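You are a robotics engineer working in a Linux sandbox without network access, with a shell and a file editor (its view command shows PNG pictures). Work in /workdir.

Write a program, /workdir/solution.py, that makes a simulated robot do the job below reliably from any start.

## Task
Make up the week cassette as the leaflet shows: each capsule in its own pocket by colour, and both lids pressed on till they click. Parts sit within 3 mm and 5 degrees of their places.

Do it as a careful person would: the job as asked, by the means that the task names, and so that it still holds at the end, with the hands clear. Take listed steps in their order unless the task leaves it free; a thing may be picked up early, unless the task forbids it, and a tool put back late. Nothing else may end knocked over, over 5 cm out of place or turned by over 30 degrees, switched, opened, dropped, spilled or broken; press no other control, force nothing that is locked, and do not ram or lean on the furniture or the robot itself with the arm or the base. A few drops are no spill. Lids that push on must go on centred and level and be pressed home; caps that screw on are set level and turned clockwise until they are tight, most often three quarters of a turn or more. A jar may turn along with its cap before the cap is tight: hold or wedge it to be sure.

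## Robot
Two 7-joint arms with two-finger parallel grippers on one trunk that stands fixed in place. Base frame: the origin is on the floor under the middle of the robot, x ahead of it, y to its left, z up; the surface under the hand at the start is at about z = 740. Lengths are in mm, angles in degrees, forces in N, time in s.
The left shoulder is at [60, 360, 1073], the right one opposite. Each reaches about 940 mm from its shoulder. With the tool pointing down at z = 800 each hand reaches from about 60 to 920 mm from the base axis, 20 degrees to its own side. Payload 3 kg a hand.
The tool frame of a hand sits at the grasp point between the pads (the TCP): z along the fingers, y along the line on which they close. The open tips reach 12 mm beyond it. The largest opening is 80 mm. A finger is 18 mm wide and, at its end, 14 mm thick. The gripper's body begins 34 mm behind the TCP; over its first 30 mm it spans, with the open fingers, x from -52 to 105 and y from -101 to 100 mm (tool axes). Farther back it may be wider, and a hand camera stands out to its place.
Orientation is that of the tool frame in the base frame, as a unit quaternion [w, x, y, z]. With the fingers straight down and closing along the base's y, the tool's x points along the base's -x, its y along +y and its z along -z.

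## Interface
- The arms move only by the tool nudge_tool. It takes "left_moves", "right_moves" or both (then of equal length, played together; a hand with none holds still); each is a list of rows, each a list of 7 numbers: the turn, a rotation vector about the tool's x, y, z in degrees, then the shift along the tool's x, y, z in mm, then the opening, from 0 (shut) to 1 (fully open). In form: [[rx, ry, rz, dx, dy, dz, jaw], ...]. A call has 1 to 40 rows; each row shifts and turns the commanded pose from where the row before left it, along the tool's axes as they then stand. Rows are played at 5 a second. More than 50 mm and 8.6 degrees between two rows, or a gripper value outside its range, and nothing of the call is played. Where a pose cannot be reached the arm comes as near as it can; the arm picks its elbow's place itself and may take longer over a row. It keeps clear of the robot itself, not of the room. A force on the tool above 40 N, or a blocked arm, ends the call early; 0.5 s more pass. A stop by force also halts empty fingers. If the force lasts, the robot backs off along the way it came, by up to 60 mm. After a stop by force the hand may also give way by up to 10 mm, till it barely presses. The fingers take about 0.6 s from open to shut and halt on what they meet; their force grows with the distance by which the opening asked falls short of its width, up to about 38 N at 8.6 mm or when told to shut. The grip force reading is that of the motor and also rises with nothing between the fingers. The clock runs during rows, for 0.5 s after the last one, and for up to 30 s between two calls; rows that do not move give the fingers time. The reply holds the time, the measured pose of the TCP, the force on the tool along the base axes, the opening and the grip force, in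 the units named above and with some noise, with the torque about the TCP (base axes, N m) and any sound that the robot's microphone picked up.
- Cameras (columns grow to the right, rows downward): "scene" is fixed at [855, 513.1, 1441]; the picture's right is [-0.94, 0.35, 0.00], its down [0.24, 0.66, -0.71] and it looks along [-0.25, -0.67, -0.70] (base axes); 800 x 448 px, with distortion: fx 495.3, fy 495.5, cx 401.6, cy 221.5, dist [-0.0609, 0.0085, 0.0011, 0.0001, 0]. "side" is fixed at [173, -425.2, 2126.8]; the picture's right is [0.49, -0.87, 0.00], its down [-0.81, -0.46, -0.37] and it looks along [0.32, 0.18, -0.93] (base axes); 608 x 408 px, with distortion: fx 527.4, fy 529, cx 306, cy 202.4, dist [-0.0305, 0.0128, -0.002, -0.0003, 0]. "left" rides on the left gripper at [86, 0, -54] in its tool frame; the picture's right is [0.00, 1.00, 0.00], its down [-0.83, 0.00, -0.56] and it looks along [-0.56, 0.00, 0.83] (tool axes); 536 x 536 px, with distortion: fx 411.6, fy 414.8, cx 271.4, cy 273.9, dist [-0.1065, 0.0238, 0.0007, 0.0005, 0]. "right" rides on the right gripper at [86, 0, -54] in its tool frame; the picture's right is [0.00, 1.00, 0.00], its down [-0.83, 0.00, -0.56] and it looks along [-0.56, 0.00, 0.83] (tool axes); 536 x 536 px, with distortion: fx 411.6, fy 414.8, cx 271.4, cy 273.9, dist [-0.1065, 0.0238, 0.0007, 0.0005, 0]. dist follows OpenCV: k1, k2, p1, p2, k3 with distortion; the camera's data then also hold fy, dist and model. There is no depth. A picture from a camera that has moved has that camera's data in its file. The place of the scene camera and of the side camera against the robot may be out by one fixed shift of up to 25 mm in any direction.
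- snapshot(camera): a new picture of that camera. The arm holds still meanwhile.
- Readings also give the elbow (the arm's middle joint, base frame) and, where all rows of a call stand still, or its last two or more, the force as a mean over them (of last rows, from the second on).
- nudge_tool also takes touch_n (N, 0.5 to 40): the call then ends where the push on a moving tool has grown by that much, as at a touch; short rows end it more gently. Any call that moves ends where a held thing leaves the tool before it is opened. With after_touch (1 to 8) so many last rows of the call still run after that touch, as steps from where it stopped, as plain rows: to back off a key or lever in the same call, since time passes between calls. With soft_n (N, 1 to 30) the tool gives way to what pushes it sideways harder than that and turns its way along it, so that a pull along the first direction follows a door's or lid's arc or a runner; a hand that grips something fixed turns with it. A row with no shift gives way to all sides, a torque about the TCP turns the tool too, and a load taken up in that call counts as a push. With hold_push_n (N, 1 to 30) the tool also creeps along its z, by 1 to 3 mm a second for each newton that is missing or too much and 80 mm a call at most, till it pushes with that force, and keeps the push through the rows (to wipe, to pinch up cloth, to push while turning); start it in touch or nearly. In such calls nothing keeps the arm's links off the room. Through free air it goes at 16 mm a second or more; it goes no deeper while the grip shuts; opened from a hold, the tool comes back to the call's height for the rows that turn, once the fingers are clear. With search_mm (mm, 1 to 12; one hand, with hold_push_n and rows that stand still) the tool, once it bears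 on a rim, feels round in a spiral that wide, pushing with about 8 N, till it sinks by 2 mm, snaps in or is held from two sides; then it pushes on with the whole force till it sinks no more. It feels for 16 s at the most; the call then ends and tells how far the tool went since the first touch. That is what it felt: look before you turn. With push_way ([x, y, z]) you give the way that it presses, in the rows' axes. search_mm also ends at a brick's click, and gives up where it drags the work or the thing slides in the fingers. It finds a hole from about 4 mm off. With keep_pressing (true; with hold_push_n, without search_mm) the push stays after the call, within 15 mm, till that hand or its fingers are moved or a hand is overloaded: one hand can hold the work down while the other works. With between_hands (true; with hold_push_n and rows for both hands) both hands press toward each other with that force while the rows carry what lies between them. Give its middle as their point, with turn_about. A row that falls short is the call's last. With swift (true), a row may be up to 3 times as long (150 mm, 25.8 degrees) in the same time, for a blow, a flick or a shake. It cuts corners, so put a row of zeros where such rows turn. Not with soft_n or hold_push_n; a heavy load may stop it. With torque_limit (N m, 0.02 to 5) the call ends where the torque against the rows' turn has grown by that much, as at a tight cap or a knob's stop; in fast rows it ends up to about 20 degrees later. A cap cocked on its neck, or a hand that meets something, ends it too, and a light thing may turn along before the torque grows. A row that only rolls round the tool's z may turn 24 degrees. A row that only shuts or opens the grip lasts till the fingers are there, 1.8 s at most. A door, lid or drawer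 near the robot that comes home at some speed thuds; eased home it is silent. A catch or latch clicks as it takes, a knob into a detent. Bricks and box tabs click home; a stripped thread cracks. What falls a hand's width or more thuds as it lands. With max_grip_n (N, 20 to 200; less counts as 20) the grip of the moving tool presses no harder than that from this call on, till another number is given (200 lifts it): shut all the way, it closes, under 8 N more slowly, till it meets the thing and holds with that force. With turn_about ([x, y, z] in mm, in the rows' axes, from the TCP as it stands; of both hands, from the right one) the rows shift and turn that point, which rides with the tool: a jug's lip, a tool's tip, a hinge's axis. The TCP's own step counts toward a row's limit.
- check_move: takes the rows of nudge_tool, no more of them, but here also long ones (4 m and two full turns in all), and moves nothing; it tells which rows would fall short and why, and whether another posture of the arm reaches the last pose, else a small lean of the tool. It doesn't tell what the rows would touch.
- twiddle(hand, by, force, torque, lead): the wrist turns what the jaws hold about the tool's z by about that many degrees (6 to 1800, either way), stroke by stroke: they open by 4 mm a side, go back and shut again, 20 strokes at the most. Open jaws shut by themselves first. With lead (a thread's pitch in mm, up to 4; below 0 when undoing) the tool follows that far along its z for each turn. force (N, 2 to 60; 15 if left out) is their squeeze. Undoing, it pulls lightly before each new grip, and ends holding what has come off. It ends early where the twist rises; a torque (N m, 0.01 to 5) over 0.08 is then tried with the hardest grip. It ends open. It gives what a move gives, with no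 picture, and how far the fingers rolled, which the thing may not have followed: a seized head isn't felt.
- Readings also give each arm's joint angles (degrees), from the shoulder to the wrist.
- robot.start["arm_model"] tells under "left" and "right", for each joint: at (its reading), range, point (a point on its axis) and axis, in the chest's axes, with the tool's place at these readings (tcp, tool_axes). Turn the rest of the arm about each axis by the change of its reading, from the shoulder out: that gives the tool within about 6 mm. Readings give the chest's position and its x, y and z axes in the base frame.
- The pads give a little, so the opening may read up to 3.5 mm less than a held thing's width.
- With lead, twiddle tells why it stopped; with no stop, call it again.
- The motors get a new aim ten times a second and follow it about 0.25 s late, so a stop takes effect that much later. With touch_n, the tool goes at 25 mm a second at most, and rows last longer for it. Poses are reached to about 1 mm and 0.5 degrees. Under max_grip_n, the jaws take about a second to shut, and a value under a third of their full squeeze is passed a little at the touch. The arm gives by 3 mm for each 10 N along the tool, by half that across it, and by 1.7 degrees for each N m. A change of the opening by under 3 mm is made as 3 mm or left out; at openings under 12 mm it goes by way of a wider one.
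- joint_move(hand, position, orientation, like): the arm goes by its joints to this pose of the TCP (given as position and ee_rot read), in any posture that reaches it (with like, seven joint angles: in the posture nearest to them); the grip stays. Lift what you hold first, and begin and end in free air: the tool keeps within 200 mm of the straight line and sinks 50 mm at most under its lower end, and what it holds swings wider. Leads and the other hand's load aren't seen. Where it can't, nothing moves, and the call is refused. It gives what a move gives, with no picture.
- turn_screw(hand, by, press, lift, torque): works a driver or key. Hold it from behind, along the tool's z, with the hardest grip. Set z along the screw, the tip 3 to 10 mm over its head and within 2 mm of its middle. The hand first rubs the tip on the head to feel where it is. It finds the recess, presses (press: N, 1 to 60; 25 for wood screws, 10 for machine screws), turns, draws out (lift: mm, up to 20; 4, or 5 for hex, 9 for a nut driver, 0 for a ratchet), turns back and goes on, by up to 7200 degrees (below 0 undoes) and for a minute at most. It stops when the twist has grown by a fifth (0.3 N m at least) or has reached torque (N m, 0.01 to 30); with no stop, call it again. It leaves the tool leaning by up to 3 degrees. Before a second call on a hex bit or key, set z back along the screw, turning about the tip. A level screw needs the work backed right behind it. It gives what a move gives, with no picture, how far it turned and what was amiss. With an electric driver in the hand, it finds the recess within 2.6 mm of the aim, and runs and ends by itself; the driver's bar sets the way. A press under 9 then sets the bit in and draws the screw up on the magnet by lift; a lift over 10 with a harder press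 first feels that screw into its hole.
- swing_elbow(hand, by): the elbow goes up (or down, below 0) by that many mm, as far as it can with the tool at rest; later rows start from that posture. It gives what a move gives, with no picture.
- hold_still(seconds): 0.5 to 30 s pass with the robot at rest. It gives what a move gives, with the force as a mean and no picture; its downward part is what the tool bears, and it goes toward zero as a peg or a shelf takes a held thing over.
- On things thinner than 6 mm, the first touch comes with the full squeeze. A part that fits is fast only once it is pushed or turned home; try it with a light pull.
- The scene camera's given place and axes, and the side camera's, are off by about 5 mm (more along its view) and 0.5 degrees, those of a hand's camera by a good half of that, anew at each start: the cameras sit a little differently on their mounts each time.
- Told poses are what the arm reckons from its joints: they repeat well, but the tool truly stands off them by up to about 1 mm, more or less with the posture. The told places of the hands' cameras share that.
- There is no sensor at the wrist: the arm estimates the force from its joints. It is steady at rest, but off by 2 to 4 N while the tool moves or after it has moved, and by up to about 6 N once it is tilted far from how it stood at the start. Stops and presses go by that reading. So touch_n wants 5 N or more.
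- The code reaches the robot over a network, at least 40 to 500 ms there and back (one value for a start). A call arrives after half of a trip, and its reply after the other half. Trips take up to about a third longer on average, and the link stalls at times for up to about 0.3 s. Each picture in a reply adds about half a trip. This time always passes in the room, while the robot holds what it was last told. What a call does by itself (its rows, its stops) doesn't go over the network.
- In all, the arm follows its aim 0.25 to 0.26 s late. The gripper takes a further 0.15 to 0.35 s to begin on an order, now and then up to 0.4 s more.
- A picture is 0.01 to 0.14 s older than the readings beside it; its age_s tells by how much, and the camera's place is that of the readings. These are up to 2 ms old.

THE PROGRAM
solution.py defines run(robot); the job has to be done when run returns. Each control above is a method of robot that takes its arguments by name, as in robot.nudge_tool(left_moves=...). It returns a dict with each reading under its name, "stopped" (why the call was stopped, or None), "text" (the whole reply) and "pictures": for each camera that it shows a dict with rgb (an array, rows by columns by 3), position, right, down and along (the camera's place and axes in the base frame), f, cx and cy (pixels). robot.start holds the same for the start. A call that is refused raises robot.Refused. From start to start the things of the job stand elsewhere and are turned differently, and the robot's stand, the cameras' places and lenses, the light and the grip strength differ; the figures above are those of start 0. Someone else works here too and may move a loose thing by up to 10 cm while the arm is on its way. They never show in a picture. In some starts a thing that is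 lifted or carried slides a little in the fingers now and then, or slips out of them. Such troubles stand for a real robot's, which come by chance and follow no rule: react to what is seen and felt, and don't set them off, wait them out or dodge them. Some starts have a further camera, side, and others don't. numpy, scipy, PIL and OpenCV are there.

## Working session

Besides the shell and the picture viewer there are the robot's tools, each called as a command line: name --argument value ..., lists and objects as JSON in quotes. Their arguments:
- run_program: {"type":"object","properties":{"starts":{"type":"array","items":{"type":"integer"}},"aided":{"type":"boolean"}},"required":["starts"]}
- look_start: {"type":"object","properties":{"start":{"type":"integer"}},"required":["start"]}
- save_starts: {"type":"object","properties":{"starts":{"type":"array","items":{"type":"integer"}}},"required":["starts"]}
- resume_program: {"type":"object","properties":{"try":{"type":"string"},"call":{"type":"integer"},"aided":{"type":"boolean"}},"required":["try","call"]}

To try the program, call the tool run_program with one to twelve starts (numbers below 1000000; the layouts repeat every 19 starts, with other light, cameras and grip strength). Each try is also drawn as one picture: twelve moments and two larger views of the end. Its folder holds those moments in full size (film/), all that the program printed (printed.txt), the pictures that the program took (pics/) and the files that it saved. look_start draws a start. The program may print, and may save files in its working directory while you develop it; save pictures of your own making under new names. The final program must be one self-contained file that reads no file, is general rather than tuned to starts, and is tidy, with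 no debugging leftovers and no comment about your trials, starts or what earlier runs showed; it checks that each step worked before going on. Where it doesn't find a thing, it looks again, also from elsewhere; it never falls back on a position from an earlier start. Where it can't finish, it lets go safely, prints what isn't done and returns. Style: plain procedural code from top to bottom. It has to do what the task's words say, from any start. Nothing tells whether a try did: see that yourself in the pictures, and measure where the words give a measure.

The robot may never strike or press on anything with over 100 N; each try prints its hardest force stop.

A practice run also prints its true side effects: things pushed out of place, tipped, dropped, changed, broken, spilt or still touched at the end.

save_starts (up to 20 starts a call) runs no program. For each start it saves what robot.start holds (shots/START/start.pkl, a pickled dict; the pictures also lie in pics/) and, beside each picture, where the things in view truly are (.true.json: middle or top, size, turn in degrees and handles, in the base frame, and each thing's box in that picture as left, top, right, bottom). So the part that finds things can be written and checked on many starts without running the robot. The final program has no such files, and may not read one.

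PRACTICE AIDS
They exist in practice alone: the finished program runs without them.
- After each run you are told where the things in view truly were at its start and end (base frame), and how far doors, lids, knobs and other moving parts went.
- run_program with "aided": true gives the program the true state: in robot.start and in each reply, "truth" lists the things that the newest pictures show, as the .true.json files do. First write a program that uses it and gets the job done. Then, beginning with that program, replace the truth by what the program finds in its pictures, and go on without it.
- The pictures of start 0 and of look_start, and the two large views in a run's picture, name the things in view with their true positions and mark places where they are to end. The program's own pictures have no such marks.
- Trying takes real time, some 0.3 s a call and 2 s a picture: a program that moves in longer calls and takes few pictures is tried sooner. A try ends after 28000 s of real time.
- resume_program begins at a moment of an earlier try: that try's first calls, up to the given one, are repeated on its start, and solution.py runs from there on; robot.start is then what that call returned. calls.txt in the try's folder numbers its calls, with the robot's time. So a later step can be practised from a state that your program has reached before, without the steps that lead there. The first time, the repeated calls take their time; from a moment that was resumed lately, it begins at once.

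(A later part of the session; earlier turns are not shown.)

View /workdir/tmp/o.png

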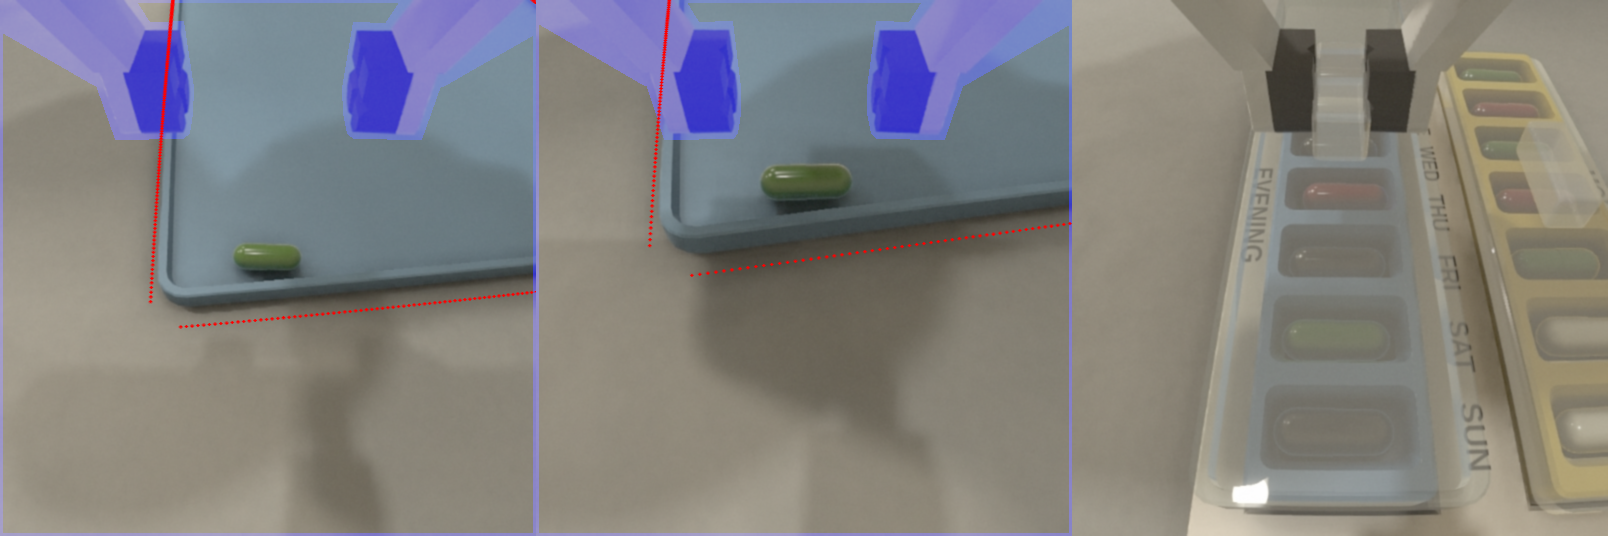

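```bash
cd /workdir && wc -l src/*.py && cat src/a_head.py src/b_geom.py src/c_view.py src/d_models.py
```

```text
   33 src/a_head.py
   59 src/b_geom.py
  136 src/c_view.py
  108 src/d_models.py
  238 src/e_search.py
  166 src/f_arms.py
  167 src/g_survey.py
  196 src/h_parts.py
  254 src/i_caps.py
   40 src/j_run.py
   23 src/z_debug.py
 1420 total
"""Make up the week cassette as the leaflet shows: strips, morning capsules, evening capsules, lids.

Lengths are in mm, angles in degrees, and a pose is a 4 x 4 matrix.  The frame of the cassette, the mat, a strip
or a lid lies in the middle of its top, with z up and x along it, away from the tab.  The frame of a capsule lies
in its middle, with x along it.  The frame of a hand lies at the grasp point, with z up the fingers, y along the
line on which they close and the camera on the side of -x.
"""
import cv2
import numpy as np
from scipy.spatial.transform import Rotation

TABLE = 740.0
WORK_AREA = (300, 950, -760, 480)
UP = np.array([0.0, 0.0, 1.0])

CASSETTE, STRIP, LID, MAT, SHEET = (96, 62), (80, 19), (83, 21.7), (140, 135), (210, 148.5)  # half sizes
CASSETTE_HEIGHT, STRIP_HEIGHT, LID_HEIGHT, HANDLE_HEIGHT = 14.0, 18.0, 7.5, 11.9
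RIM_HEIGHT, RIM_WIDTH, MAT_FLOOR = 8.0, 4.0, 4.0
CAPSULE_RADIUS, CAPSULE_CORE = 4.7, 7.9
STRIP_SEAT, LID_SEAT, CAPSULE_SEAT = 10.0, 2.0, -6.0  # height of each over the top of what takes it
ROWS = {"morning": 30.0, "evening": -30.0}
POCKETS = 22.0 * np.arange(-3, 4)
DRAWING_SCALE, DRAWING_PLACE = 0.718, 126.0  # the picture from above, right of the sheet's middle

CONTRAST_AXES = np.array([(0.25, 1, -0.5), (0.25, 0, 1), (0.25, -1, -0.5)])  # shade counts less than hue

TOOL_AXES = np.diag([-1.0, 1.0, -1.0, 1.0])
SIDES = {"left": 1, "right": -1}
FINGER_TIP, FINGER_WIDTH, FINGER_THICKNESS = 12.4, 18.0, 14.0
HAND_HULL = np.array([(x, side * y, 34.0) for x, y in ((32, 101), (-32, 101), (-105, 35), (52, 30)) for side in (1, -1)]
                     + [(x, y, -12.0) for x in (9, -9) for y in (30, -30)])
GRIP_FORCE = 20


# ---------------------------------------------------------------- poses

def pose(position=(0, 0, 0), yaw=0.0, lean=(0, 0)):
    """A pose turned by yaw about the vertical and then tipped by a level rotation vector."""
    matrix = np.eye(4)
    turn = Rotation.from_rotvec([lean[0], lean[1], 0], degrees=True) * Rotation.from_euler("z", yaw, degrees=True)
    matrix[:3, :3] = turn.as_matrix()
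    matrix[:3, 3] = position
    return matrix


def lean_of(frame):
    axis = np.cross(UP, frame[:3, 2])
    size = np.linalg.norm(axis)
    return axis[:2] / max(size, 1e-9) * np.degrees(np.arctan2(size, frame[2, 2]))


def yaw_of(frame):
    level = pose(lean=-lean_of(frame)) @ frame
    return np.degrees(np.arctan2(level[1, 0], level[0, 0]))


def wrap(angle, period=360.0):
    return (angle + period / 2) % period - period / 2


def shifted(frame, shift):
    """The frame moved along the base axes."""
    return pose(shift) @ frame


def carry(frame, points):
    return np.asarray(points, float) @ frame[:3, :3].T + frame[:3, 3]


def inverse(frame):
    return np.linalg.inv(frame)


def unit(vectors):
    return vectors / np.maximum(np.linalg.norm(vectors, axis=-1, keepdims=True), 1e-9)


def gap(first, second):
    """Distance and angle between two poses."""
    step = inverse(first) @ second
    return np.linalg.norm(step[:3, 3]), np.degrees(Rotation.from_matrix(step[:3, :3]).magnitude())


def grid(xs, ys, zs):
    return np.stack(np.meshgrid(xs, ys, zs, indexing="ij"), -1).reshape(-1, 3).astype(float)


def box_distance(frame, half, points):
    """How far points lie outside a thing's footprint, seen from above; below zero inside it."""
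    excess = np.abs(carry(inverse(pose(frame[:3, 3], yaw_of(frame))), points)[..., :2]) - half
    return np.linalg.norm(np.maximum(excess, 0), axis=-1) + np.minimum(excess.max(axis=-1), 0)


# ---------------------------------------------------------------- pictures

def camera_pose(picture):
    frame = pose(picture["position"])
    axes = np.column_stack([picture["right"], picture["down"], picture["along"]])
    frame[:3, :3] = Rotation.from_matrix(axes).as_matrix()
    return frame


def make_view(picture, hand, mount):
    """A hand camera's picture with its pose and a mask of the parts that may be used."""
    rgb = cv2.GaussianBlur(np.asarray(picture["rgb"], np.float32), (0, 0), 0.6) + 4
    lens = [[picture["f"], 0, picture["cx"]], [0, picture.get("fy", picture["f"]), picture["cy"]], [0, 0, 1]]
    return {"rgb": rgb, "hand": hand, "camera": hand @ mount, "lens": np.array(lens, float),
            "dist": np.array(picture.get("dist", np.zeros(5)), float),
            "free": np.pad(np.ones((rgb.shape[0] - 6, rgb.shape[1] - 6), np.uint8), 3)}


def project(view, points):
    local = carry(inverse(view["camera"]), points)
    depth = np.maximum(local[..., 2], 1.0)
    x, y = np.clip(local[..., 0] / depth, -3, 3), np.clip(local[..., 1] / depth, -3, 3)
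    k1, k2, p1, p2, k3 = view["dist"]
    r2 = x * x + y * y
    scale = 1 + r2 * (k1 + r2 * (k2 + r2 * k3))
    bent = np.stack([x * scale + 2 * p1 * x * y + p2 * (r2 + 2 * x * x),
                     y * scale + p1 * (r2 + 2 * y * y) + 2 * p2 * x * y], -1)
    return bent * np.diag(view["lens"])[:2] + view["lens"][:2, 2]


def rays(view, pixels):
    flat = cv2.undistortPoints(np.asarray(pixels, float).reshape(-1, 1, 2), view["lens"], view["dist"]).reshape(-1, 2)
    return unit(np.column_stack([flat, np.ones(len(flat))]) @ view["camera"][:3, :3].T)


def hiding(view, *bodies):
    """The view without the parts that these convex bodies cover."""
    free = view["free"].copy()
    for corners in bodies:
        cv2.fillConvexPoly(free, cv2.convexHull(np.round(project(view, corners)).astype(np.int32)), 0)
    return dict(view, free=free)


def hiding_fingers(view, opening):
    y = opening / 2 - 0.7
    pad = np.vstack([grid((-10, 10), (y, y + 16), (7.5, -9.5)), grid((-4, 4), (y, y + 16), -13)])
    shank = np.vstack([grid((-11, 11), (y + 7, y + 16), 5), grid((-14, 14), (y + 20, y + 45), 32)])
    return hiding(view, *[carry(view["hand"], part * (1, side, 1)) for part in (pad, shank) for side in (1, -1)])


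def from_hand(view):
    """The view in the frame of the hand that took it."""
    return dict(view, hand=np.eye(4), camera=inverse(view["hand"]) @ view["camera"])


def sample(image, pixels, mode=cv2.INTER_LINEAR):
    """Values of an image at a table (rows x columns x 2) of pixel places."""
    return cv2.remap(image, pixels.astype(np.float32), None, mode)


def is_free(view, pixels):
    return sample(view["free"], pixels[None], cv2.INTER_NEAREST)[0] > 0


# ---------------------------------------------------------------- fitting outlines to edges

def line(start, end, step=4.0):
    """Rows of point and direction along a straight edge."""
    start, end = np.array(start, float), np.array(end, float)
    count = max(1, round(np.linalg.norm(end - start) / step))
    points = start + (np.arange(count)[:, None] + 0.5) / count * (end - start)
    return np.hstack([points, np.tile(unit(end - start), (count, 1))])


def rectangle(x, y, z, half_x, half_y, corner, step=4.0):
    a, b = half_x - corner, half_y - corner
    return np.vstack([line((x - a, y + side * half_y, z), (x + a, y + side * half_y, z), step) for side in (1, -1)]
                     + [line((x + side * half_x, y - b, z), (x + side * half_x, y + b, z), step) for side in (1, -1)])


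def find_edges(view, points, tangents, reach):
    """For each outline point: the pixels to the best edge within reach (mm), and how a shift in space alters that."""
    pixels = project(view, points)
    slopes = np.stack([project(view, points + 0.1 * axis) - pixels for axis in np.eye(3)], -1) / 0.1
    along = unit(np.einsum("nij,nj->ni", slopes, tangents))
    across = np.column_stack([along[:, 1], -along[:, 0]])
    slope = np.einsum("ni,nij->nj", across, slopes)
    seen = is_free(view, pixels + 2 * across) & is_free(view, pixels - 2 * across)
    span = np.clip(reach * np.linalg.norm(slope, axis=1, keepdims=True), 1.5, 30)
    widest = span[seen].max(initial=1.5)
    steps = np.arange(-widest - 1.5, widest + 1.6, 0.5)
    path = pixels[:, None] + steps[None, :, None] * across[:, None]
    profile = sum(sample(view["rgb"], path + k * along[:, None], cv2.INTER_CUBIC) for k in (-2, -1, 0, 1, 2)) / 5
    strength = np.linalg.norm(profile[:, 4:] - profile[:, :-4], axis=2) / (profile.mean(axis=(1, 2))[:, None] + 8)
    before, middle, after = strength[:, :-2], strength[:, 1:-1], strength[:, 2:]
    offsets = steps[3:-3] + 0.25 * (before - after) / np.minimum(before - 2 * middle + after, -1e-9)
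    peaks = (middle >= before) & (middle >= after) & (middle > 0.08) & (np.abs(offsets) <= span)
    peaks &= sample(view["free"], path[:, 3:-3], cv2.INTER_NEAREST) > 0
    best = np.argmax(peaks * np.sqrt(middle) * np.exp(-np.minimum((offsets / span) ** 2, 9)), axis=1)
    return offsets[np.arange(len(points)), best], slope, seen, seen & peaks.any(axis=1)


def fit_outline(views, outline, start, spread, reaches):
    """Move a pose till its outline lies on the edges in the views.

    outline(eye) gives the edges that are seen from a camera at that place in the thing's frame; spread tells
    how far the pose may stand from the start along and about its own axes.  Returns the pose, the share of
    the visible outline that lies on an edge, and the share of the outline that is visible.
    """
    frame, moved = start, np.zeros(6)
    stiffness = np.diag(1 / np.square(spread))
    share = shown = 0.0
    for reach in reaches:
        rows, misses, visible, total = [], [], 0, 0
        for view in views:
            edges = outline(carry(inverse(frame), view["camera"][:3, 3]))
            offset, slope, seen, found = find_edges(view, carry(frame, edges[:, :3]), edges[:, 3:] @ frame[:3, :3].T, reach)
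            scale = np.linalg.norm(slope[found], axis=1)
            slope = slope[found] @ frame[:3, :3] / scale[:, None]
            rows.append(np.hstack([slope, np.radians(np.cross(edges[found, :3], slope))]))
            misses.append(offset[found] / scale)
            visible, total = visible + seen.sum(), total + len(edges)
        rows, misses = np.vstack(rows), np.concatenate(misses)
        if len(misses) < 8:
            return frame, 0.0, visible / total
        step = np.zeros(6)
        for width in np.geomspace(max(reach, 0.3), max(reach / 6, 0.3), 6):
            weights = 4 / (1 + np.square((misses - rows @ step) / width)) ** 2
            step = np.linalg.solve(rows.T * weights @ rows + stiffness, rows.T * weights @ misses - stiffness @ moved)
        change = pose(step[:3])
        change[:3, :3] = Rotation.from_rotvec(step[3:], degrees=True).as_matrix()
        frame, moved = frame @ change, moved + step
        share, shown = np.sum(np.abs(misses - rows @ step) < 0.7) / visible, visible / total
    return frame, share, shown


# ---------------------------------------------------------------- outlines of the things

def pad_outline(opening):
    edges = []
    for side in (1, -1):
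        flip = np.array([1, side, 1])
        y = opening / 2
        edges += [line(flip * (9, y + 1, 6.1), flip * (9, y + 7, 6.1), 1.0),
                  line(flip * (-9, y + 9.3, 5), flip * (-9, y + 9.3, -7), 1.0),
                  line(flip * (-9, y + 1.5, -8.55), flip * (-9, y + 8, -8.55), 1.0)]
    return np.vstack(edges)


def beside(eye, edges):
    """How far the eye stands outside each side of a rectangle."""
    outward = np.sign(edges[:, :3]) * (1 - np.abs(edges[:, 3:])) * (1, 1, 0)
    return np.sum(outward * (eye - edges[:, :3]), axis=1)


def box_outline(eye, z, half_x, half_y, corner, depth, step=4.0):
    """The outer silhouette of a box; where one of its sides is seen broadly, that side's upper edge as well."""
    edges = rectangle(0, 0, z, half_x, half_y, corner, step)
    broad = depth * beside(eye, edges) / (eye[2] - z)
    silhouette = edges - np.outer(broad > 0, (0, 0, depth, 0, 0, 0))
    return np.vstack([silhouette[broad < 2.5], edges[broad >= 2.5]])


def seat_of(name):
    """A strip's pose in the frame of the cassette."""
    return pose((0, ROWS[name], STRIP_SEAT))


def cassette_outline(eye, seated=()):
    edges, strips = [box_outline(eye, 0, *CASSETTE, 8, CASSETTE_HEIGHT)], []
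    for name, y in ROWS.items():
        if name in seated:
            seat = seat_of(name)[:3, 3]
            strips.append(strip_outline(eye - seat) + (*seat, 0, 0, 0))
        else:
            edges += [line((-78, y + side * 19.5, 0), (78, y + side * 19.5, 0)) for side in (1, -1)]
            edges += [line((-80.3, y + side * 9, 0), (-80.3, y + side * 18, 0)) for side in (1, -1)]
            edges += [line((80.3, y - 18, 0), (80.3, y + 18, 0))]
    edges = np.vstack(edges)
    for name in seated:
        sight = edges[:, :3] + (eye - edges[:, :3]) * (STRIP_SEAT - edges[:, 2:3]) / (eye[2] - edges[:, 2:3])
        edges = edges[box_distance(seat_of(name), STRIP, sight) > 2]
    return np.vstack([edges] + strips)


def strip_outline(eye):
    return np.vstack([box_outline(eye, 0, *STRIP, 4, STRIP_SEAT)] + [rectangle(x, 0, 0, 8.4, 15.9, 4) for x in POCKETS])


def lid_outline(eye):
    skirt = rectangle(0, 0, 0, *LID, 5, 3.0)
    skirt[beside(eye, skirt) > 0, 2] = -LID_HEIGHT
    behind = skirt[:, :3] + (eye - skirt[:, :3]) * (HANDLE_HEIGHT / 2 / eye[2])
    clear = (np.abs(behind[:, 0]) > 26) | (np.abs(behind[:, 1]) > 14)
    return np.vstack([skirt[clear], box_outline(eye, HANDLE_HEIGHT, 16, 6, 1.5, HANDLE_HEIGHT, 2.0)])


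def mat_outline(eye):
    edges = rectangle(0, 0, 0, *MAT, 16, 5.0)
    edges[beside(eye, edges) > 0, 2] = -RIM_HEIGHT
    return edges


def capsule_outline(eye):
    ahead = unit(eye)
    side = unit(np.cross(ahead, (1, 0, 0)))
    endwise = np.cross(side, ahead)
    end = np.array([CAPSULE_CORE, 0, 0])
    edges = [line(sign * CAPSULE_RADIUS * side - end, sign * CAPSULE_RADIUS * side + end, 1.6) for sign in (1, -1)]
    angles = np.radians(np.linspace(-80, 80, 10))[:, None]
    for sign in (1, -1):
        points = sign * (end + CAPSULE_RADIUS * (np.cos(angles) * endwise + np.sin(angles) * side))
        edges.append(np.hstack([points, np.cos(angles) * side - np.sin(angles) * endwise]))
    return np.vstack(edges)


def drawing_outline(eye):
    """The filled strips as the leaflet draws them from above."""
    edges = [rectangle(0, y, 0, *STRIP, 4) for y in ROWS.values()]
    return np.vstack(edges + [rectangle(x, y, 0, CAPSULE_RADIUS, 12.5, 3) for x in POCKETS for y in ROWS.values()])


def find_mount(pictures, told, opening):
    """The true place of a hand camera on its gripper, from where its pictures show the dark finger pads."""
    views = [make_view(picture, np.eye(4), told) for picture in pictures]
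    edges = pad_outline(opening)
    light = np.mean([np.log(view["rgb"].mean(axis=2) + 8) for view in views], axis=0)
    pixels = project(views[0], edges[:, :3])
    along = unit(project(views[0], edges[:, :3] + 0.1 * edges[:, 3:]) - pixels)
    outward = np.column_stack([along[:, 1], -along[:, 0]])
    middles = project(views[0], np.sign(edges[:, 1:2]) * (0, opening / 2 + 4, 0))
    outward *= np.sign(np.sum(outward * (pixels - middles), axis=1, keepdims=True))
    shifts = grid(np.arange(-10, 10.1, 0.5), np.arange(-10, 10.1, 0.5), np.arange(-17, 17.1, 1.0)) @ told[:3, :3].T
    contrast = []
    for part in np.array_split(shifts, 16):
        places = project(views[0], edges[None, ::2, :3] + part[:, None])
        step = sample(light, places + 2.5 * outward[::2]) - sample(light, places - 2.5 * outward[::2])
        contrast.append(np.clip(step, -0.5, 0.5).mean(axis=1))
    shift = shifts[np.argmax(np.concatenate(contrast))]
    lens = pose(told[:3, 3])
    edges[:, :3] -= told[:3, 3]
    found, share, _ = fit_outline(views, lambda eye: edges, shifted(lens, shift), [3] * 3 + [0.1] * 3, (1.0, 0.6, 0.5))
    return lens @ inverse(found) @ told, share
```

```bash
cd /workdir && cat src/e_search.py src/f_arms.py
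```

```text
# ---------------------------------------------------------------- searching the table

def plane_points(area, step, z):
    x, y = np.meshgrid(np.arange(area[0], area[1], step), np.arange(area[2], area[3], step))
    return np.stack([x, y, np.full(x.shape, z)], -1)


def edge_field(views, points, faint):
    """The directions of the edges on a plane, as vectors of twice their angle, blended from all views."""
    field, total = np.zeros(points.shape[:2] + (2,), np.float32), np.full(points.shape[:2], 1e-9, np.float32)
    for view in views:
        pixels = project(view, points)
        flat = cv2.GaussianBlur(np.log(sample(view["rgb"], pixels) + 8), (0, 0), 0.6)
        dx, dy = cv2.Sobel(flat, cv2.CV_32F, 1, 0) / 4, cv2.Sobel(flat, cv2.CV_32F, 0, 1) / 4
        xx, yy, xy = (dx * dx).sum(axis=2), (dy * dy).sum(axis=2), (dx * dy).sum(axis=2)
        weight = cv2.erode(sample(view["free"], pixels, cv2.INTER_NEAREST), np.ones((5, 5), np.uint8))
        weight = weight * (200 / np.linalg.norm(points - view["camera"][:3, 3], axis=2)) ** 6
        field += np.dstack([xx - yy, 2 * xy]) * (weight / (xx + yy + faint ** 2))[..., None]
        total += weight
    return cv2.GaussianBlur(field / total[..., None], (0, 0), 0.7)


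def search(views, outline, z, area, step, turn_step, least, faint=0.2):
    """Level poses at height z at which an outline matches the edges in the views, the best first."""
    points = plane_points(area, step, z)
    field = edge_field(views, points, faint)
    edges = outline(1e5 * UP)
    edges = edges[np.abs(edges[:, 2]) < 8]
    half = int(np.linalg.norm(edges[:, :2], axis=1).max() / step) + 2
    best, yaws = np.zeros(field.shape[:2], np.float32), np.zeros(field.shape[:2])
    for yaw in np.arange(0, 180, turn_step):
        cells = np.round(carry(pose(yaw=yaw), edges[:, :3]) / step).astype(int) + half
        doubled = 2 * (np.arctan2(edges[:, 4], edges[:, 3]) + np.radians(yaw + 90))
        score = 0
        for channel, values in enumerate((np.cos(doubled), np.sin(doubled))):
            kernel = np.zeros((2 * half + 1, 2 * half + 1), np.float32)
            np.add.at(kernel, (cells[:, 1], cells[:, 0]), values / len(edges))
            score = score + cv2.filter2D(field[..., channel], -1, kernel, borderType=cv2.BORDER_CONSTANT)
        yaws[score > best] = yaw
        best = np.maximum(best, score)
    peaks = np.argwhere((best > least) & (best == cv2.dilate(best, np.ones((9, 9), np.uint8))))
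    peaks = sorted(map(tuple, peaks), key=lambda cell: -best[cell])
    return [pose(points[cell], yaws[cell]) for cell in peaks]


def colour_at(views, points):
    """The median colour at some points in space, in the view that shows them best; None if none does."""
    for view in sorted(views, key=lambda view: np.linalg.norm(view["camera"][:3, 3] - points.mean(axis=0))):
        pixels = project(view, points)
        seen = is_free(view, pixels)
        if seen.mean() > 0.5:
            return np.median(sample(view["rgb"], pixels[seen][None])[0], axis=0)
    return None


def strip_colour(views, frame):
    """Whose colour a strip or a bay at this pose has: the morning's yellow or the evening's blue."""
    colour = colour_at(views, carry(frame, grid(POCKETS[1:] - 11, (-8, 0, 8), 0)))
    if colour is None:
        return None
    return "morning" if np.log(colour[0] / colour[2]) > 0.3 else "evening"


def capsule_colour(colour, ground):
    red, green, blue = np.log(colour)
    if red - green > 0.33:
        return "red"
    if 2 * green - red - blue > 0.38:
        return "green" if green > red else None
    if abs(red - blue) > 0.5:
        return None
    return "black" if np.log(colour.mean() / ground.mean()) < -0.05 else "white"


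def has_tab(view, strip):
    """Whether the end of a strip that lies toward -x in this frame has the tab; None where it is not seen."""
    top = colour_at([view], carry(strip, grid((-78, -77), np.arange(-12, 13, 3), 0)))
    tab, *flanks = [colour_at([view], carry(strip, grid((-86, -85, -84), y + np.arange(-2, 3), -13))) for y in (0, 13, -13)]
    if any(colour is None for colour in (top, tab, *flanks)):
        return None
    warmth = [np.log(colour[0] / colour[2]) for colour in (top, tab, np.mean(flanks, axis=0))]
    LOG('tab', np.array(warmth))  #DBG
    return abs(warmth[1] - warmth[0]) < abs(warmth[1] - warmth[2]) or (warmth[1] - warmth[2]) / (warmth[0] - warmth[2]) > 0.4


def find_cassette(views, area, seated):
    def outline(eye):
        return cassette_outline(eye, seated)

    for guess in search(views, cassette_outline, TABLE + CASSETTE_HEIGHT, area, 1.5, 3, 0.2)[:4]:
        bays = [strip_colour(views, guess @ pose((0, y, 0))) for y in ROWS.values()]
        if set(bays) == set(ROWS):
            guess = guess if bays[0] == "morning" else guess @ pose(yaw=180)
            frame, share, _ = fit_outline(views, outline, guess, (5, 5, 1, 0.1, 0.1, 3), (5, 3, 2, 1.5))
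            if share > 0.4:
                return frame
    return None


def find_strips(views, area):
    strips = {}
    for guess in search(views, strip_outline, TABLE + STRIP_HEIGHT + 2, area, 1.5, 3, 0.45)[:8]:
        name = strip_colour(views, guess)
        if name and name not in strips:
            frame, share, _ = fit_outline(views, strip_outline, guess, (3, 3, 3, 0.5, 0.5, 3), (3, 2, 1.5))
            if share > 0.4:
                strips[name] = frame
    return strips


def find_lids(views, area, taken):
    """Up to two lids that do not lie where one of the taken footprints is."""
    lids = []
    for guess in search(views, lid_outline, TABLE + LID_HEIGHT + 3, area, 1.5, 3, 0.4, 0.12):
        body = carry(guess, grid((-50, 0, 50), 0, 0))
        if len(lids) < 2 and all(box_distance(frame, half, body).min() > 12
                                 for frame, half in taken + [(lid, LID) for lid in lids]):
            frame, share, _ = fit_outline(views, lid_outline, guess, (3, 3, 3, 0.5, 0.5, 3), (4, 2, 1.5))
            if share > 0.4:
                lids.append(frame)
    return lids


def hue_only(views):
    """The views with their shading taken out."""
    return [dict(view, rgb=100 * view["rgb"] / view["rgb"].mean(axis=2, keepdims=True)) for view in views]


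def find_mat(views, area):
    views = hue_only(views)
    for guess in search(views, mat_outline, TABLE + RIM_HEIGHT, area, 2.0, 1.5, 0.3, 0.1)[:1]:
        frame, share, _ = fit_outline(views, mat_outline, guess, (5, 5, 0.1, 0.02, 0.02, 2), (8, 4, 2))
        if share > 0.3:
            return frame
    return None


def judge_capsule(view, frame):
    """The colour of the capsule at this pose and how well it stands out from the ground on its weakest side."""
    rim = capsule_outline(carry(inverse(frame), view["camera"][:3, 3]))[:, :3]
    axis = np.clip(rim, -CAPSULE_CORE, CAPSULE_CORE) * (1, 0, 0)
    inner, outer = (project(view, carry(frame, axis + scale * (rim - axis))) for scale in (0.6, 1.5))
    if not is_free(view, outer).all():
        return None, 0.0
    inside, outside = (sample(view["rgb"], pixels[None])[0] for pixels in (inner, outer))
    colour = np.median(inside, axis=0)
    mottle, contrast = (np.linalg.norm(np.log(part / colour) @ CONTRAST_AXES, axis=1) for part in (inside, outside))
    contrast = contrast.reshape(4, -1)
    sides = np.concatenate([np.median(contrast[:2], axis=1), np.median(contrast[2:, 3:-3], axis=1)])
    clearness = sides.min() - max(0.1, 0.4 * sides.max(), 1.6 * np.median(mottle))
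    return capsule_colour(colour, np.median(outside, axis=0)), clearness


def find_capsules(view, area, z):
    """The capsules that one view shows near height z, each with its pose and its colour."""
    found = []
    for guess in search([view], capsule_outline, z, area, 1.0, 15, 0.4)[:40]:
        frame, share, _ = fit_outline([view], capsule_outline, guess, (3, 3, 0.1, 0.01, 0.1, 15), (3, 2, 1.5))
        colour, clearness = judge_capsule(view, frame)
        if share > 0.6 and colour and clearness > 0:
            found.append((-share * clearness, {"pose": frame, "colour": colour}))
    return apart([capsule for _, capsule in sorted(found, key=lambda pair: pair[0])])


def capsule_skew(view, frame):
    """By how much a capsule is turned from this pose: the turn at which the streaks along it line up best."""
    patch, yaws, sharpness = plane_points((-7.5, 7.6, -5, 5.1), 0.25, 0), np.arange(-10, 10.1, 0.5), []
    for yaw in yaws:
        shade = np.log(sample(view["rgb"], project(view, carry(frame @ pose(yaw=yaw), patch)), cv2.INTER_CUBIC).clip(1))
        steps = shade[2:] - shade[:-2]
        steps /= np.linalg.norm(steps, axis=2, keepdims=True) + 0.04
        sharpness.append(np.sum(steps.mean(axis=1) ** 2))
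    return yaws[np.argmax(sharpness)]


def apart(capsules):
    """The capsules without those that overlap an earlier one."""
    kept = []
    for capsule in capsules:
        if all(np.linalg.norm(capsule["pose"][:2, 3] - other["pose"][:2, 3]) > 8.5 for other in kept):
            kept.append(capsule)
    return kept


def find_sheet(first, second):
    """The leaflet's plane, from two views: origin on the table, x to the reader's right, y up the sheet."""
    sift = cv2.SIFT_create(2500)
    found = [sift.detectAndCompute(np.clip(view["rgb"].mean(axis=2), 0, 255).astype(np.uint8), view["free"])
             for view in (first, second)]
    if min(len(keys) for keys, _ in found) < 40:
        return None
    pairs = [a for a, b in cv2.BFMatcher().knnMatch(found[0][1], found[1][1], k=2) if a.distance < 0.8 * b.distance]
    if len(pairs) < 40:
        return None
    u = rays(first, [found[0][0][pair.queryIdx].pt for pair in pairs])
    v = rays(second, [found[1][0][pair.trainIdx].pt for pair in pairs])
    base, normal = second["camera"][:3, 3] - first["camera"][:3, 3], np.cross(u, v)
    depth = np.sum(np.cross(base, v) * normal, axis=1) / np.maximum(np.sum(normal * normal, axis=1), 1e-9)
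    points = first["camera"][:3, 3] + depth[:, None] * u
    points = points[(np.abs(unit(normal) @ base) < 3) & (depth > 100) & (depth < 700) & (points[:, 2] > TABLE + 30)]
    if len(points) < 30:
        return None
    trios = points[np.random.default_rng(0).integers(len(points), size=(300, 3))]
    normals = np.cross(trios[:, 1] - trios[:, 0], trios[:, 2] - trios[:, 0])
    near = np.abs(np.einsum("tpi,ti->tp", points - trios[:, :1], normals)) < 2 * np.linalg.norm(normals, axis=1)[:, None]
    points = points[near[np.argmax(near.sum(axis=1))]]
    if len(points) < 30:
        return None
    middle = points.mean(axis=0)
    facing = np.linalg.svd(points - middle, full_matrices=False)[2][2]
    facing *= np.sign(facing @ (first["camera"][:3, 3] - middle))
    right = unit(np.cross(UP, facing))
    upward = np.cross(facing, right)
    sheet = pose(middle - upward * (middle[2] - TABLE) / upward[2])
    sheet[:3, :3] = np.column_stack([right, upward, facing])
    return sheet


def read_drawing(views, sheet):
    """The middle of the sheet's foot, and the colours of both rows from the tab on, as its picture from above shows."""
    flat = []
    for view in views:
        camera = inverse(sheet) @ view["camera"]
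        camera[:3, 3] /= DRAWING_SCALE
        flat.append(dict(view, camera=camera))
    for guess in search(flat, drawing_outline, 0, (-480, 480, 0, 420), 1.5, 180, 0.5)[:1]:
        plan = {}
        for name, y in ROWS.items():
            row = guess @ pose((0, y, 0))
            ground = colour_at(flat, carry(row, grid(POCKETS[1:] - 11, (-8, 0, 8), 0)))
            colours = [colour_at(flat, carry(row, grid(x + np.arange(-1, 2), np.arange(-8, 9, 2), 0))) for x in POCKETS]
            if strip_colour(flat, row) != name or any(colour is None for colour in colours):
                return None
            plan[name] = [capsule_colour(colour, ground) for colour in colours]
        if all(None not in row for row in plan.values()):
            return sheet @ pose((guess[0, 3] * DRAWING_SCALE - DRAWING_PLACE, 0, 0)), plan
    return None

# ---------------------------------------------------------------- arms

def hand_pose(work, hand):
    w, x, y, z = work["reading"][hand + "_ee_rot"]
    frame = pose(work["reading"][hand + "_position"])
    frame[:3, :3] = Rotation.from_quat([x, y, z, w]).as_matrix()
    return frame @ TOOL_AXES


def grip_width(work, hand):
    return work["reading"][hand + "_width"]


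def outward(work, hand, frame):
    """The level direction from an arm's shoulder to a place."""
    return unit((frame[:3, 3] - work["shoulder"][hand]) * (1, 1, 0))


def easy_yaw(work, hand, frame):
    """The hand's yaw at which its wrist stands in the middle of its range."""
    x, y, _ = outward(work, hand, frame)
    return np.degrees(np.arctan2(y, x)) - 45 * SIDES[hand]


def sheet_gap(work, frame):
    """How far a hand at this pose keeps from the leaflet."""
    if work["sheet"] is None:
        return np.inf
    hull = carry(inverse(work["sheet"]) @ frame, HAND_HULL)
    return np.min(np.maximum(hull[:, 2], np.abs(hull[:, 0]) - SHEET[0] - 20))


def strain(work, hand, frame):
    """How awkward a pose is for an arm: 0 when easy, infinite when out of reach or too near the leaflet."""
    wrist = frame[:3, 3] + 207 * frame[:3, 2] - 88 * outward(work, hand, frame)
    stretch = np.linalg.norm(wrist - work["shoulder"][hand])
    twist = abs(wrap(yaw_of(frame) - easy_yaw(work, hand, frame)))
    room = sheet_gap(work, frame)
    if stretch > 712 or room < 8:
        return np.inf
    return (max(0, stretch - 685) / 8 + twist / 200 + max(0, twist - 140) ** 2 / 30 + max(0, 25 - room) / 6
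            + np.linalg.norm(lean_of(frame)) / 4)


def leanings(work, hand, frame):
    """Ways to tip the fingers outward, which adds reach and takes the hand back from the leaflet."""
    return [angle * np.cross(outward(work, hand, frame), UP)[:2] for angle in (0, 6, 12, 20)]


def play(work, hand, rows, **options):
    """Play rows of turn and shift, with the fingers as they were last told.  Returns why it stopped, or None."""
    rows = [[*map(float, row), work["opening"][hand] / 80] for row in rows]
    for first in range(0, len(rows), 40):
        work["reading"] = work["robot"].nudge_tool(**{hand + "_moves": rows[first:first + 40]}, **options)
        if work["reading"]["stopped"]:
            LOG('stopped', hand, work["reading"]["stopped"].replace("the force on the tool changed by as much as was asked; the commanded pose now lies on the row's line, as far along as the tool got", "touch")[8:], PS(hand_pose(work, hand)))  #DBG
            break
    return work["reading"]["stopped"]


def row_between(first, second):
    step = inverse(first @ TOOL_AXES) @ second @ TOOL_AXES
    return [*Rotation.from_matrix(step[:3, :3]).as_rotvec(degrees=True), *step[:3, 3]]


def move(work, hand, *goals, step=35.0):
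    """Go through the poses in straight lines, turning the way that the wrist allows and keeping off the leaflet."""
    here = last = hand_pose(work, hand)
    expected = easy_yaw(work, hand, here) + SIDES[hand] * (work["reading"][hand + "_joint angles"][6] + 45)
    yaw = expected + wrap(yaw_of(here) - expected)
    rows = []
    for goal in goals:
        turn, tip = wrap(yaw_of(goal) - yaw), lean_of(goal) - lean_of(here)
        if abs(turn) > 15:
            turn = easy_yaw(work, hand, goal) + wrap(yaw_of(goal) - easy_yaw(work, hand, goal)) - yaw
        shift = goal[:3, 3] - here[:3, 3]
        count = int(max(np.linalg.norm(shift) / step, (abs(turn) + np.linalg.norm(tip)) / 8)) + 1
        for part in np.arange(1, count + 1) / count:
            frame = pose(here[:3, 3] + part * shift, yaw + part * turn, lean_of(here) + part * tip)
            if sheet_gap(work, frame) < 7:
                frame = shifted(frame, (7 - sheet_gap(work, frame)) * work["sheet"][:3, 2])
            rows.append(row_between(last, frame))
            last = frame
        rows.append([0] * 6)
        here, yaw = goal, yaw + turn
    stopped = play(work, hand, rows)
    if gap(hand_pose(work, hand), goals[-1])[0] > 4: LOG('off goal', hand, PS(goals[-1]), PS(hand_pose(work, hand)), work["reading"][hand + "_joint angles"])  #DBG
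    return not stopped


def settle(work, hand, goal, within):
    """Correct the hand's pose till it is within so many mm of the goal.  Tells whether it came near."""
    for _ in range(4):
        distance, angle = gap(hand_pose(work, hand), goal)
        if distance < within and angle < 0.6 * within:
            return True
        if not move(work, hand, goal):
            return False
    distance, angle = gap(hand_pose(work, hand), goal)
    LOG('settle', round(distance, 2), round(angle, 2))  #DBG
    return distance < within + 1.5 and angle < within + 0.5


def raised(frame, height):
    return shifted(frame, height * UP)


def rise(work, hand, z):
    """Go straight up to that height, if the hand is lower."""
    here = hand_pose(work, hand)
    return here[2, 3] > z - 2 or move(work, hand, raised(here, z - here[2, 3]), step=15.0)


def travel(work, hand, goal):
    """Take an empty hand to a pose by way of a height at which it passes over everything."""
    other = "left" if hand == "right" else "right"
    if work["busy"] == other:
        park(work, other)
    work["busy"] = hand
    rise(work, hand, TABLE + 70)
    if goal[2, 3] < TABLE + 70:
        return move(work, hand, raised(goal, TABLE + 70 - goal[2, 3]), goal)
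    return move(work, hand, goal)


def park(work, hand):
    rise(work, hand, TABLE + 130)
    move(work, hand, pose((470, 500 * SIDES[hand], TABLE + 210)))
    work["busy"] = None


def lower(work, hand, depth, careful, force=8):
    """Go down by depth, the last part of it slowly, and stop at a touch.  Tells whether there was one."""
    down = (hand_pose(work, hand) @ TOOL_AXES)[:3, :3].T @ -UP
    rows = []
    for length, step in ((depth - careful, 4.0), (min(depth, careful), 1.3)):
        count = int(np.ceil(max(length, 0) / step))
        rows += [[0, 0, 0, *(down * length / max(count, 1))]] * count
    return bool(rows) and bool(play(work, hand, rows, touch_n=force))


def feel_down(work, hand, seat, near, force):
    """Lower a held part to where the hand is at the seat pose; where it catches, shift it a little and go on."""
    for x, y in ((0, 0), (1.8, 0), (-3.6, 0), (1.8, 1.3), (0, -2.6)):
        if x or y:
            play(work, hand, [[0, 0, 0, x, y, 0]])
        lower(work, hand, hand_pose(work, hand)[2, 3] - seat[2, 3] + 3, 15, force)
        LOG('lowered', PS(inverse(seat) @ hand_pose(work, hand)), work["reading"][hand + "_force"], work["reading"].get("heard"))  #DBG
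        if hand_pose(work, hand)[2, 3] < seat[2, 3] + near:
            return True
    return False


def set_fingers(work, hand, opening):
    work["opening"][hand] = opening
    play(work, hand, [[0] * 6] * 3, max_grip_n=GRIP_FORCE)
    return grip_width(work, hand)


def look(work, hand):
    picture = work["robot"].snapshot(camera=hand)["pictures"][hand]
    view = make_view(picture, camera_pose(picture) @ inverse(work["told"][hand]), work["mount"][hand])
    KEEP(work, hand, picture, view)  #DBG
    return dict(hiding_fingers(view, grip_width(work, hand)), whole=view["free"])
```

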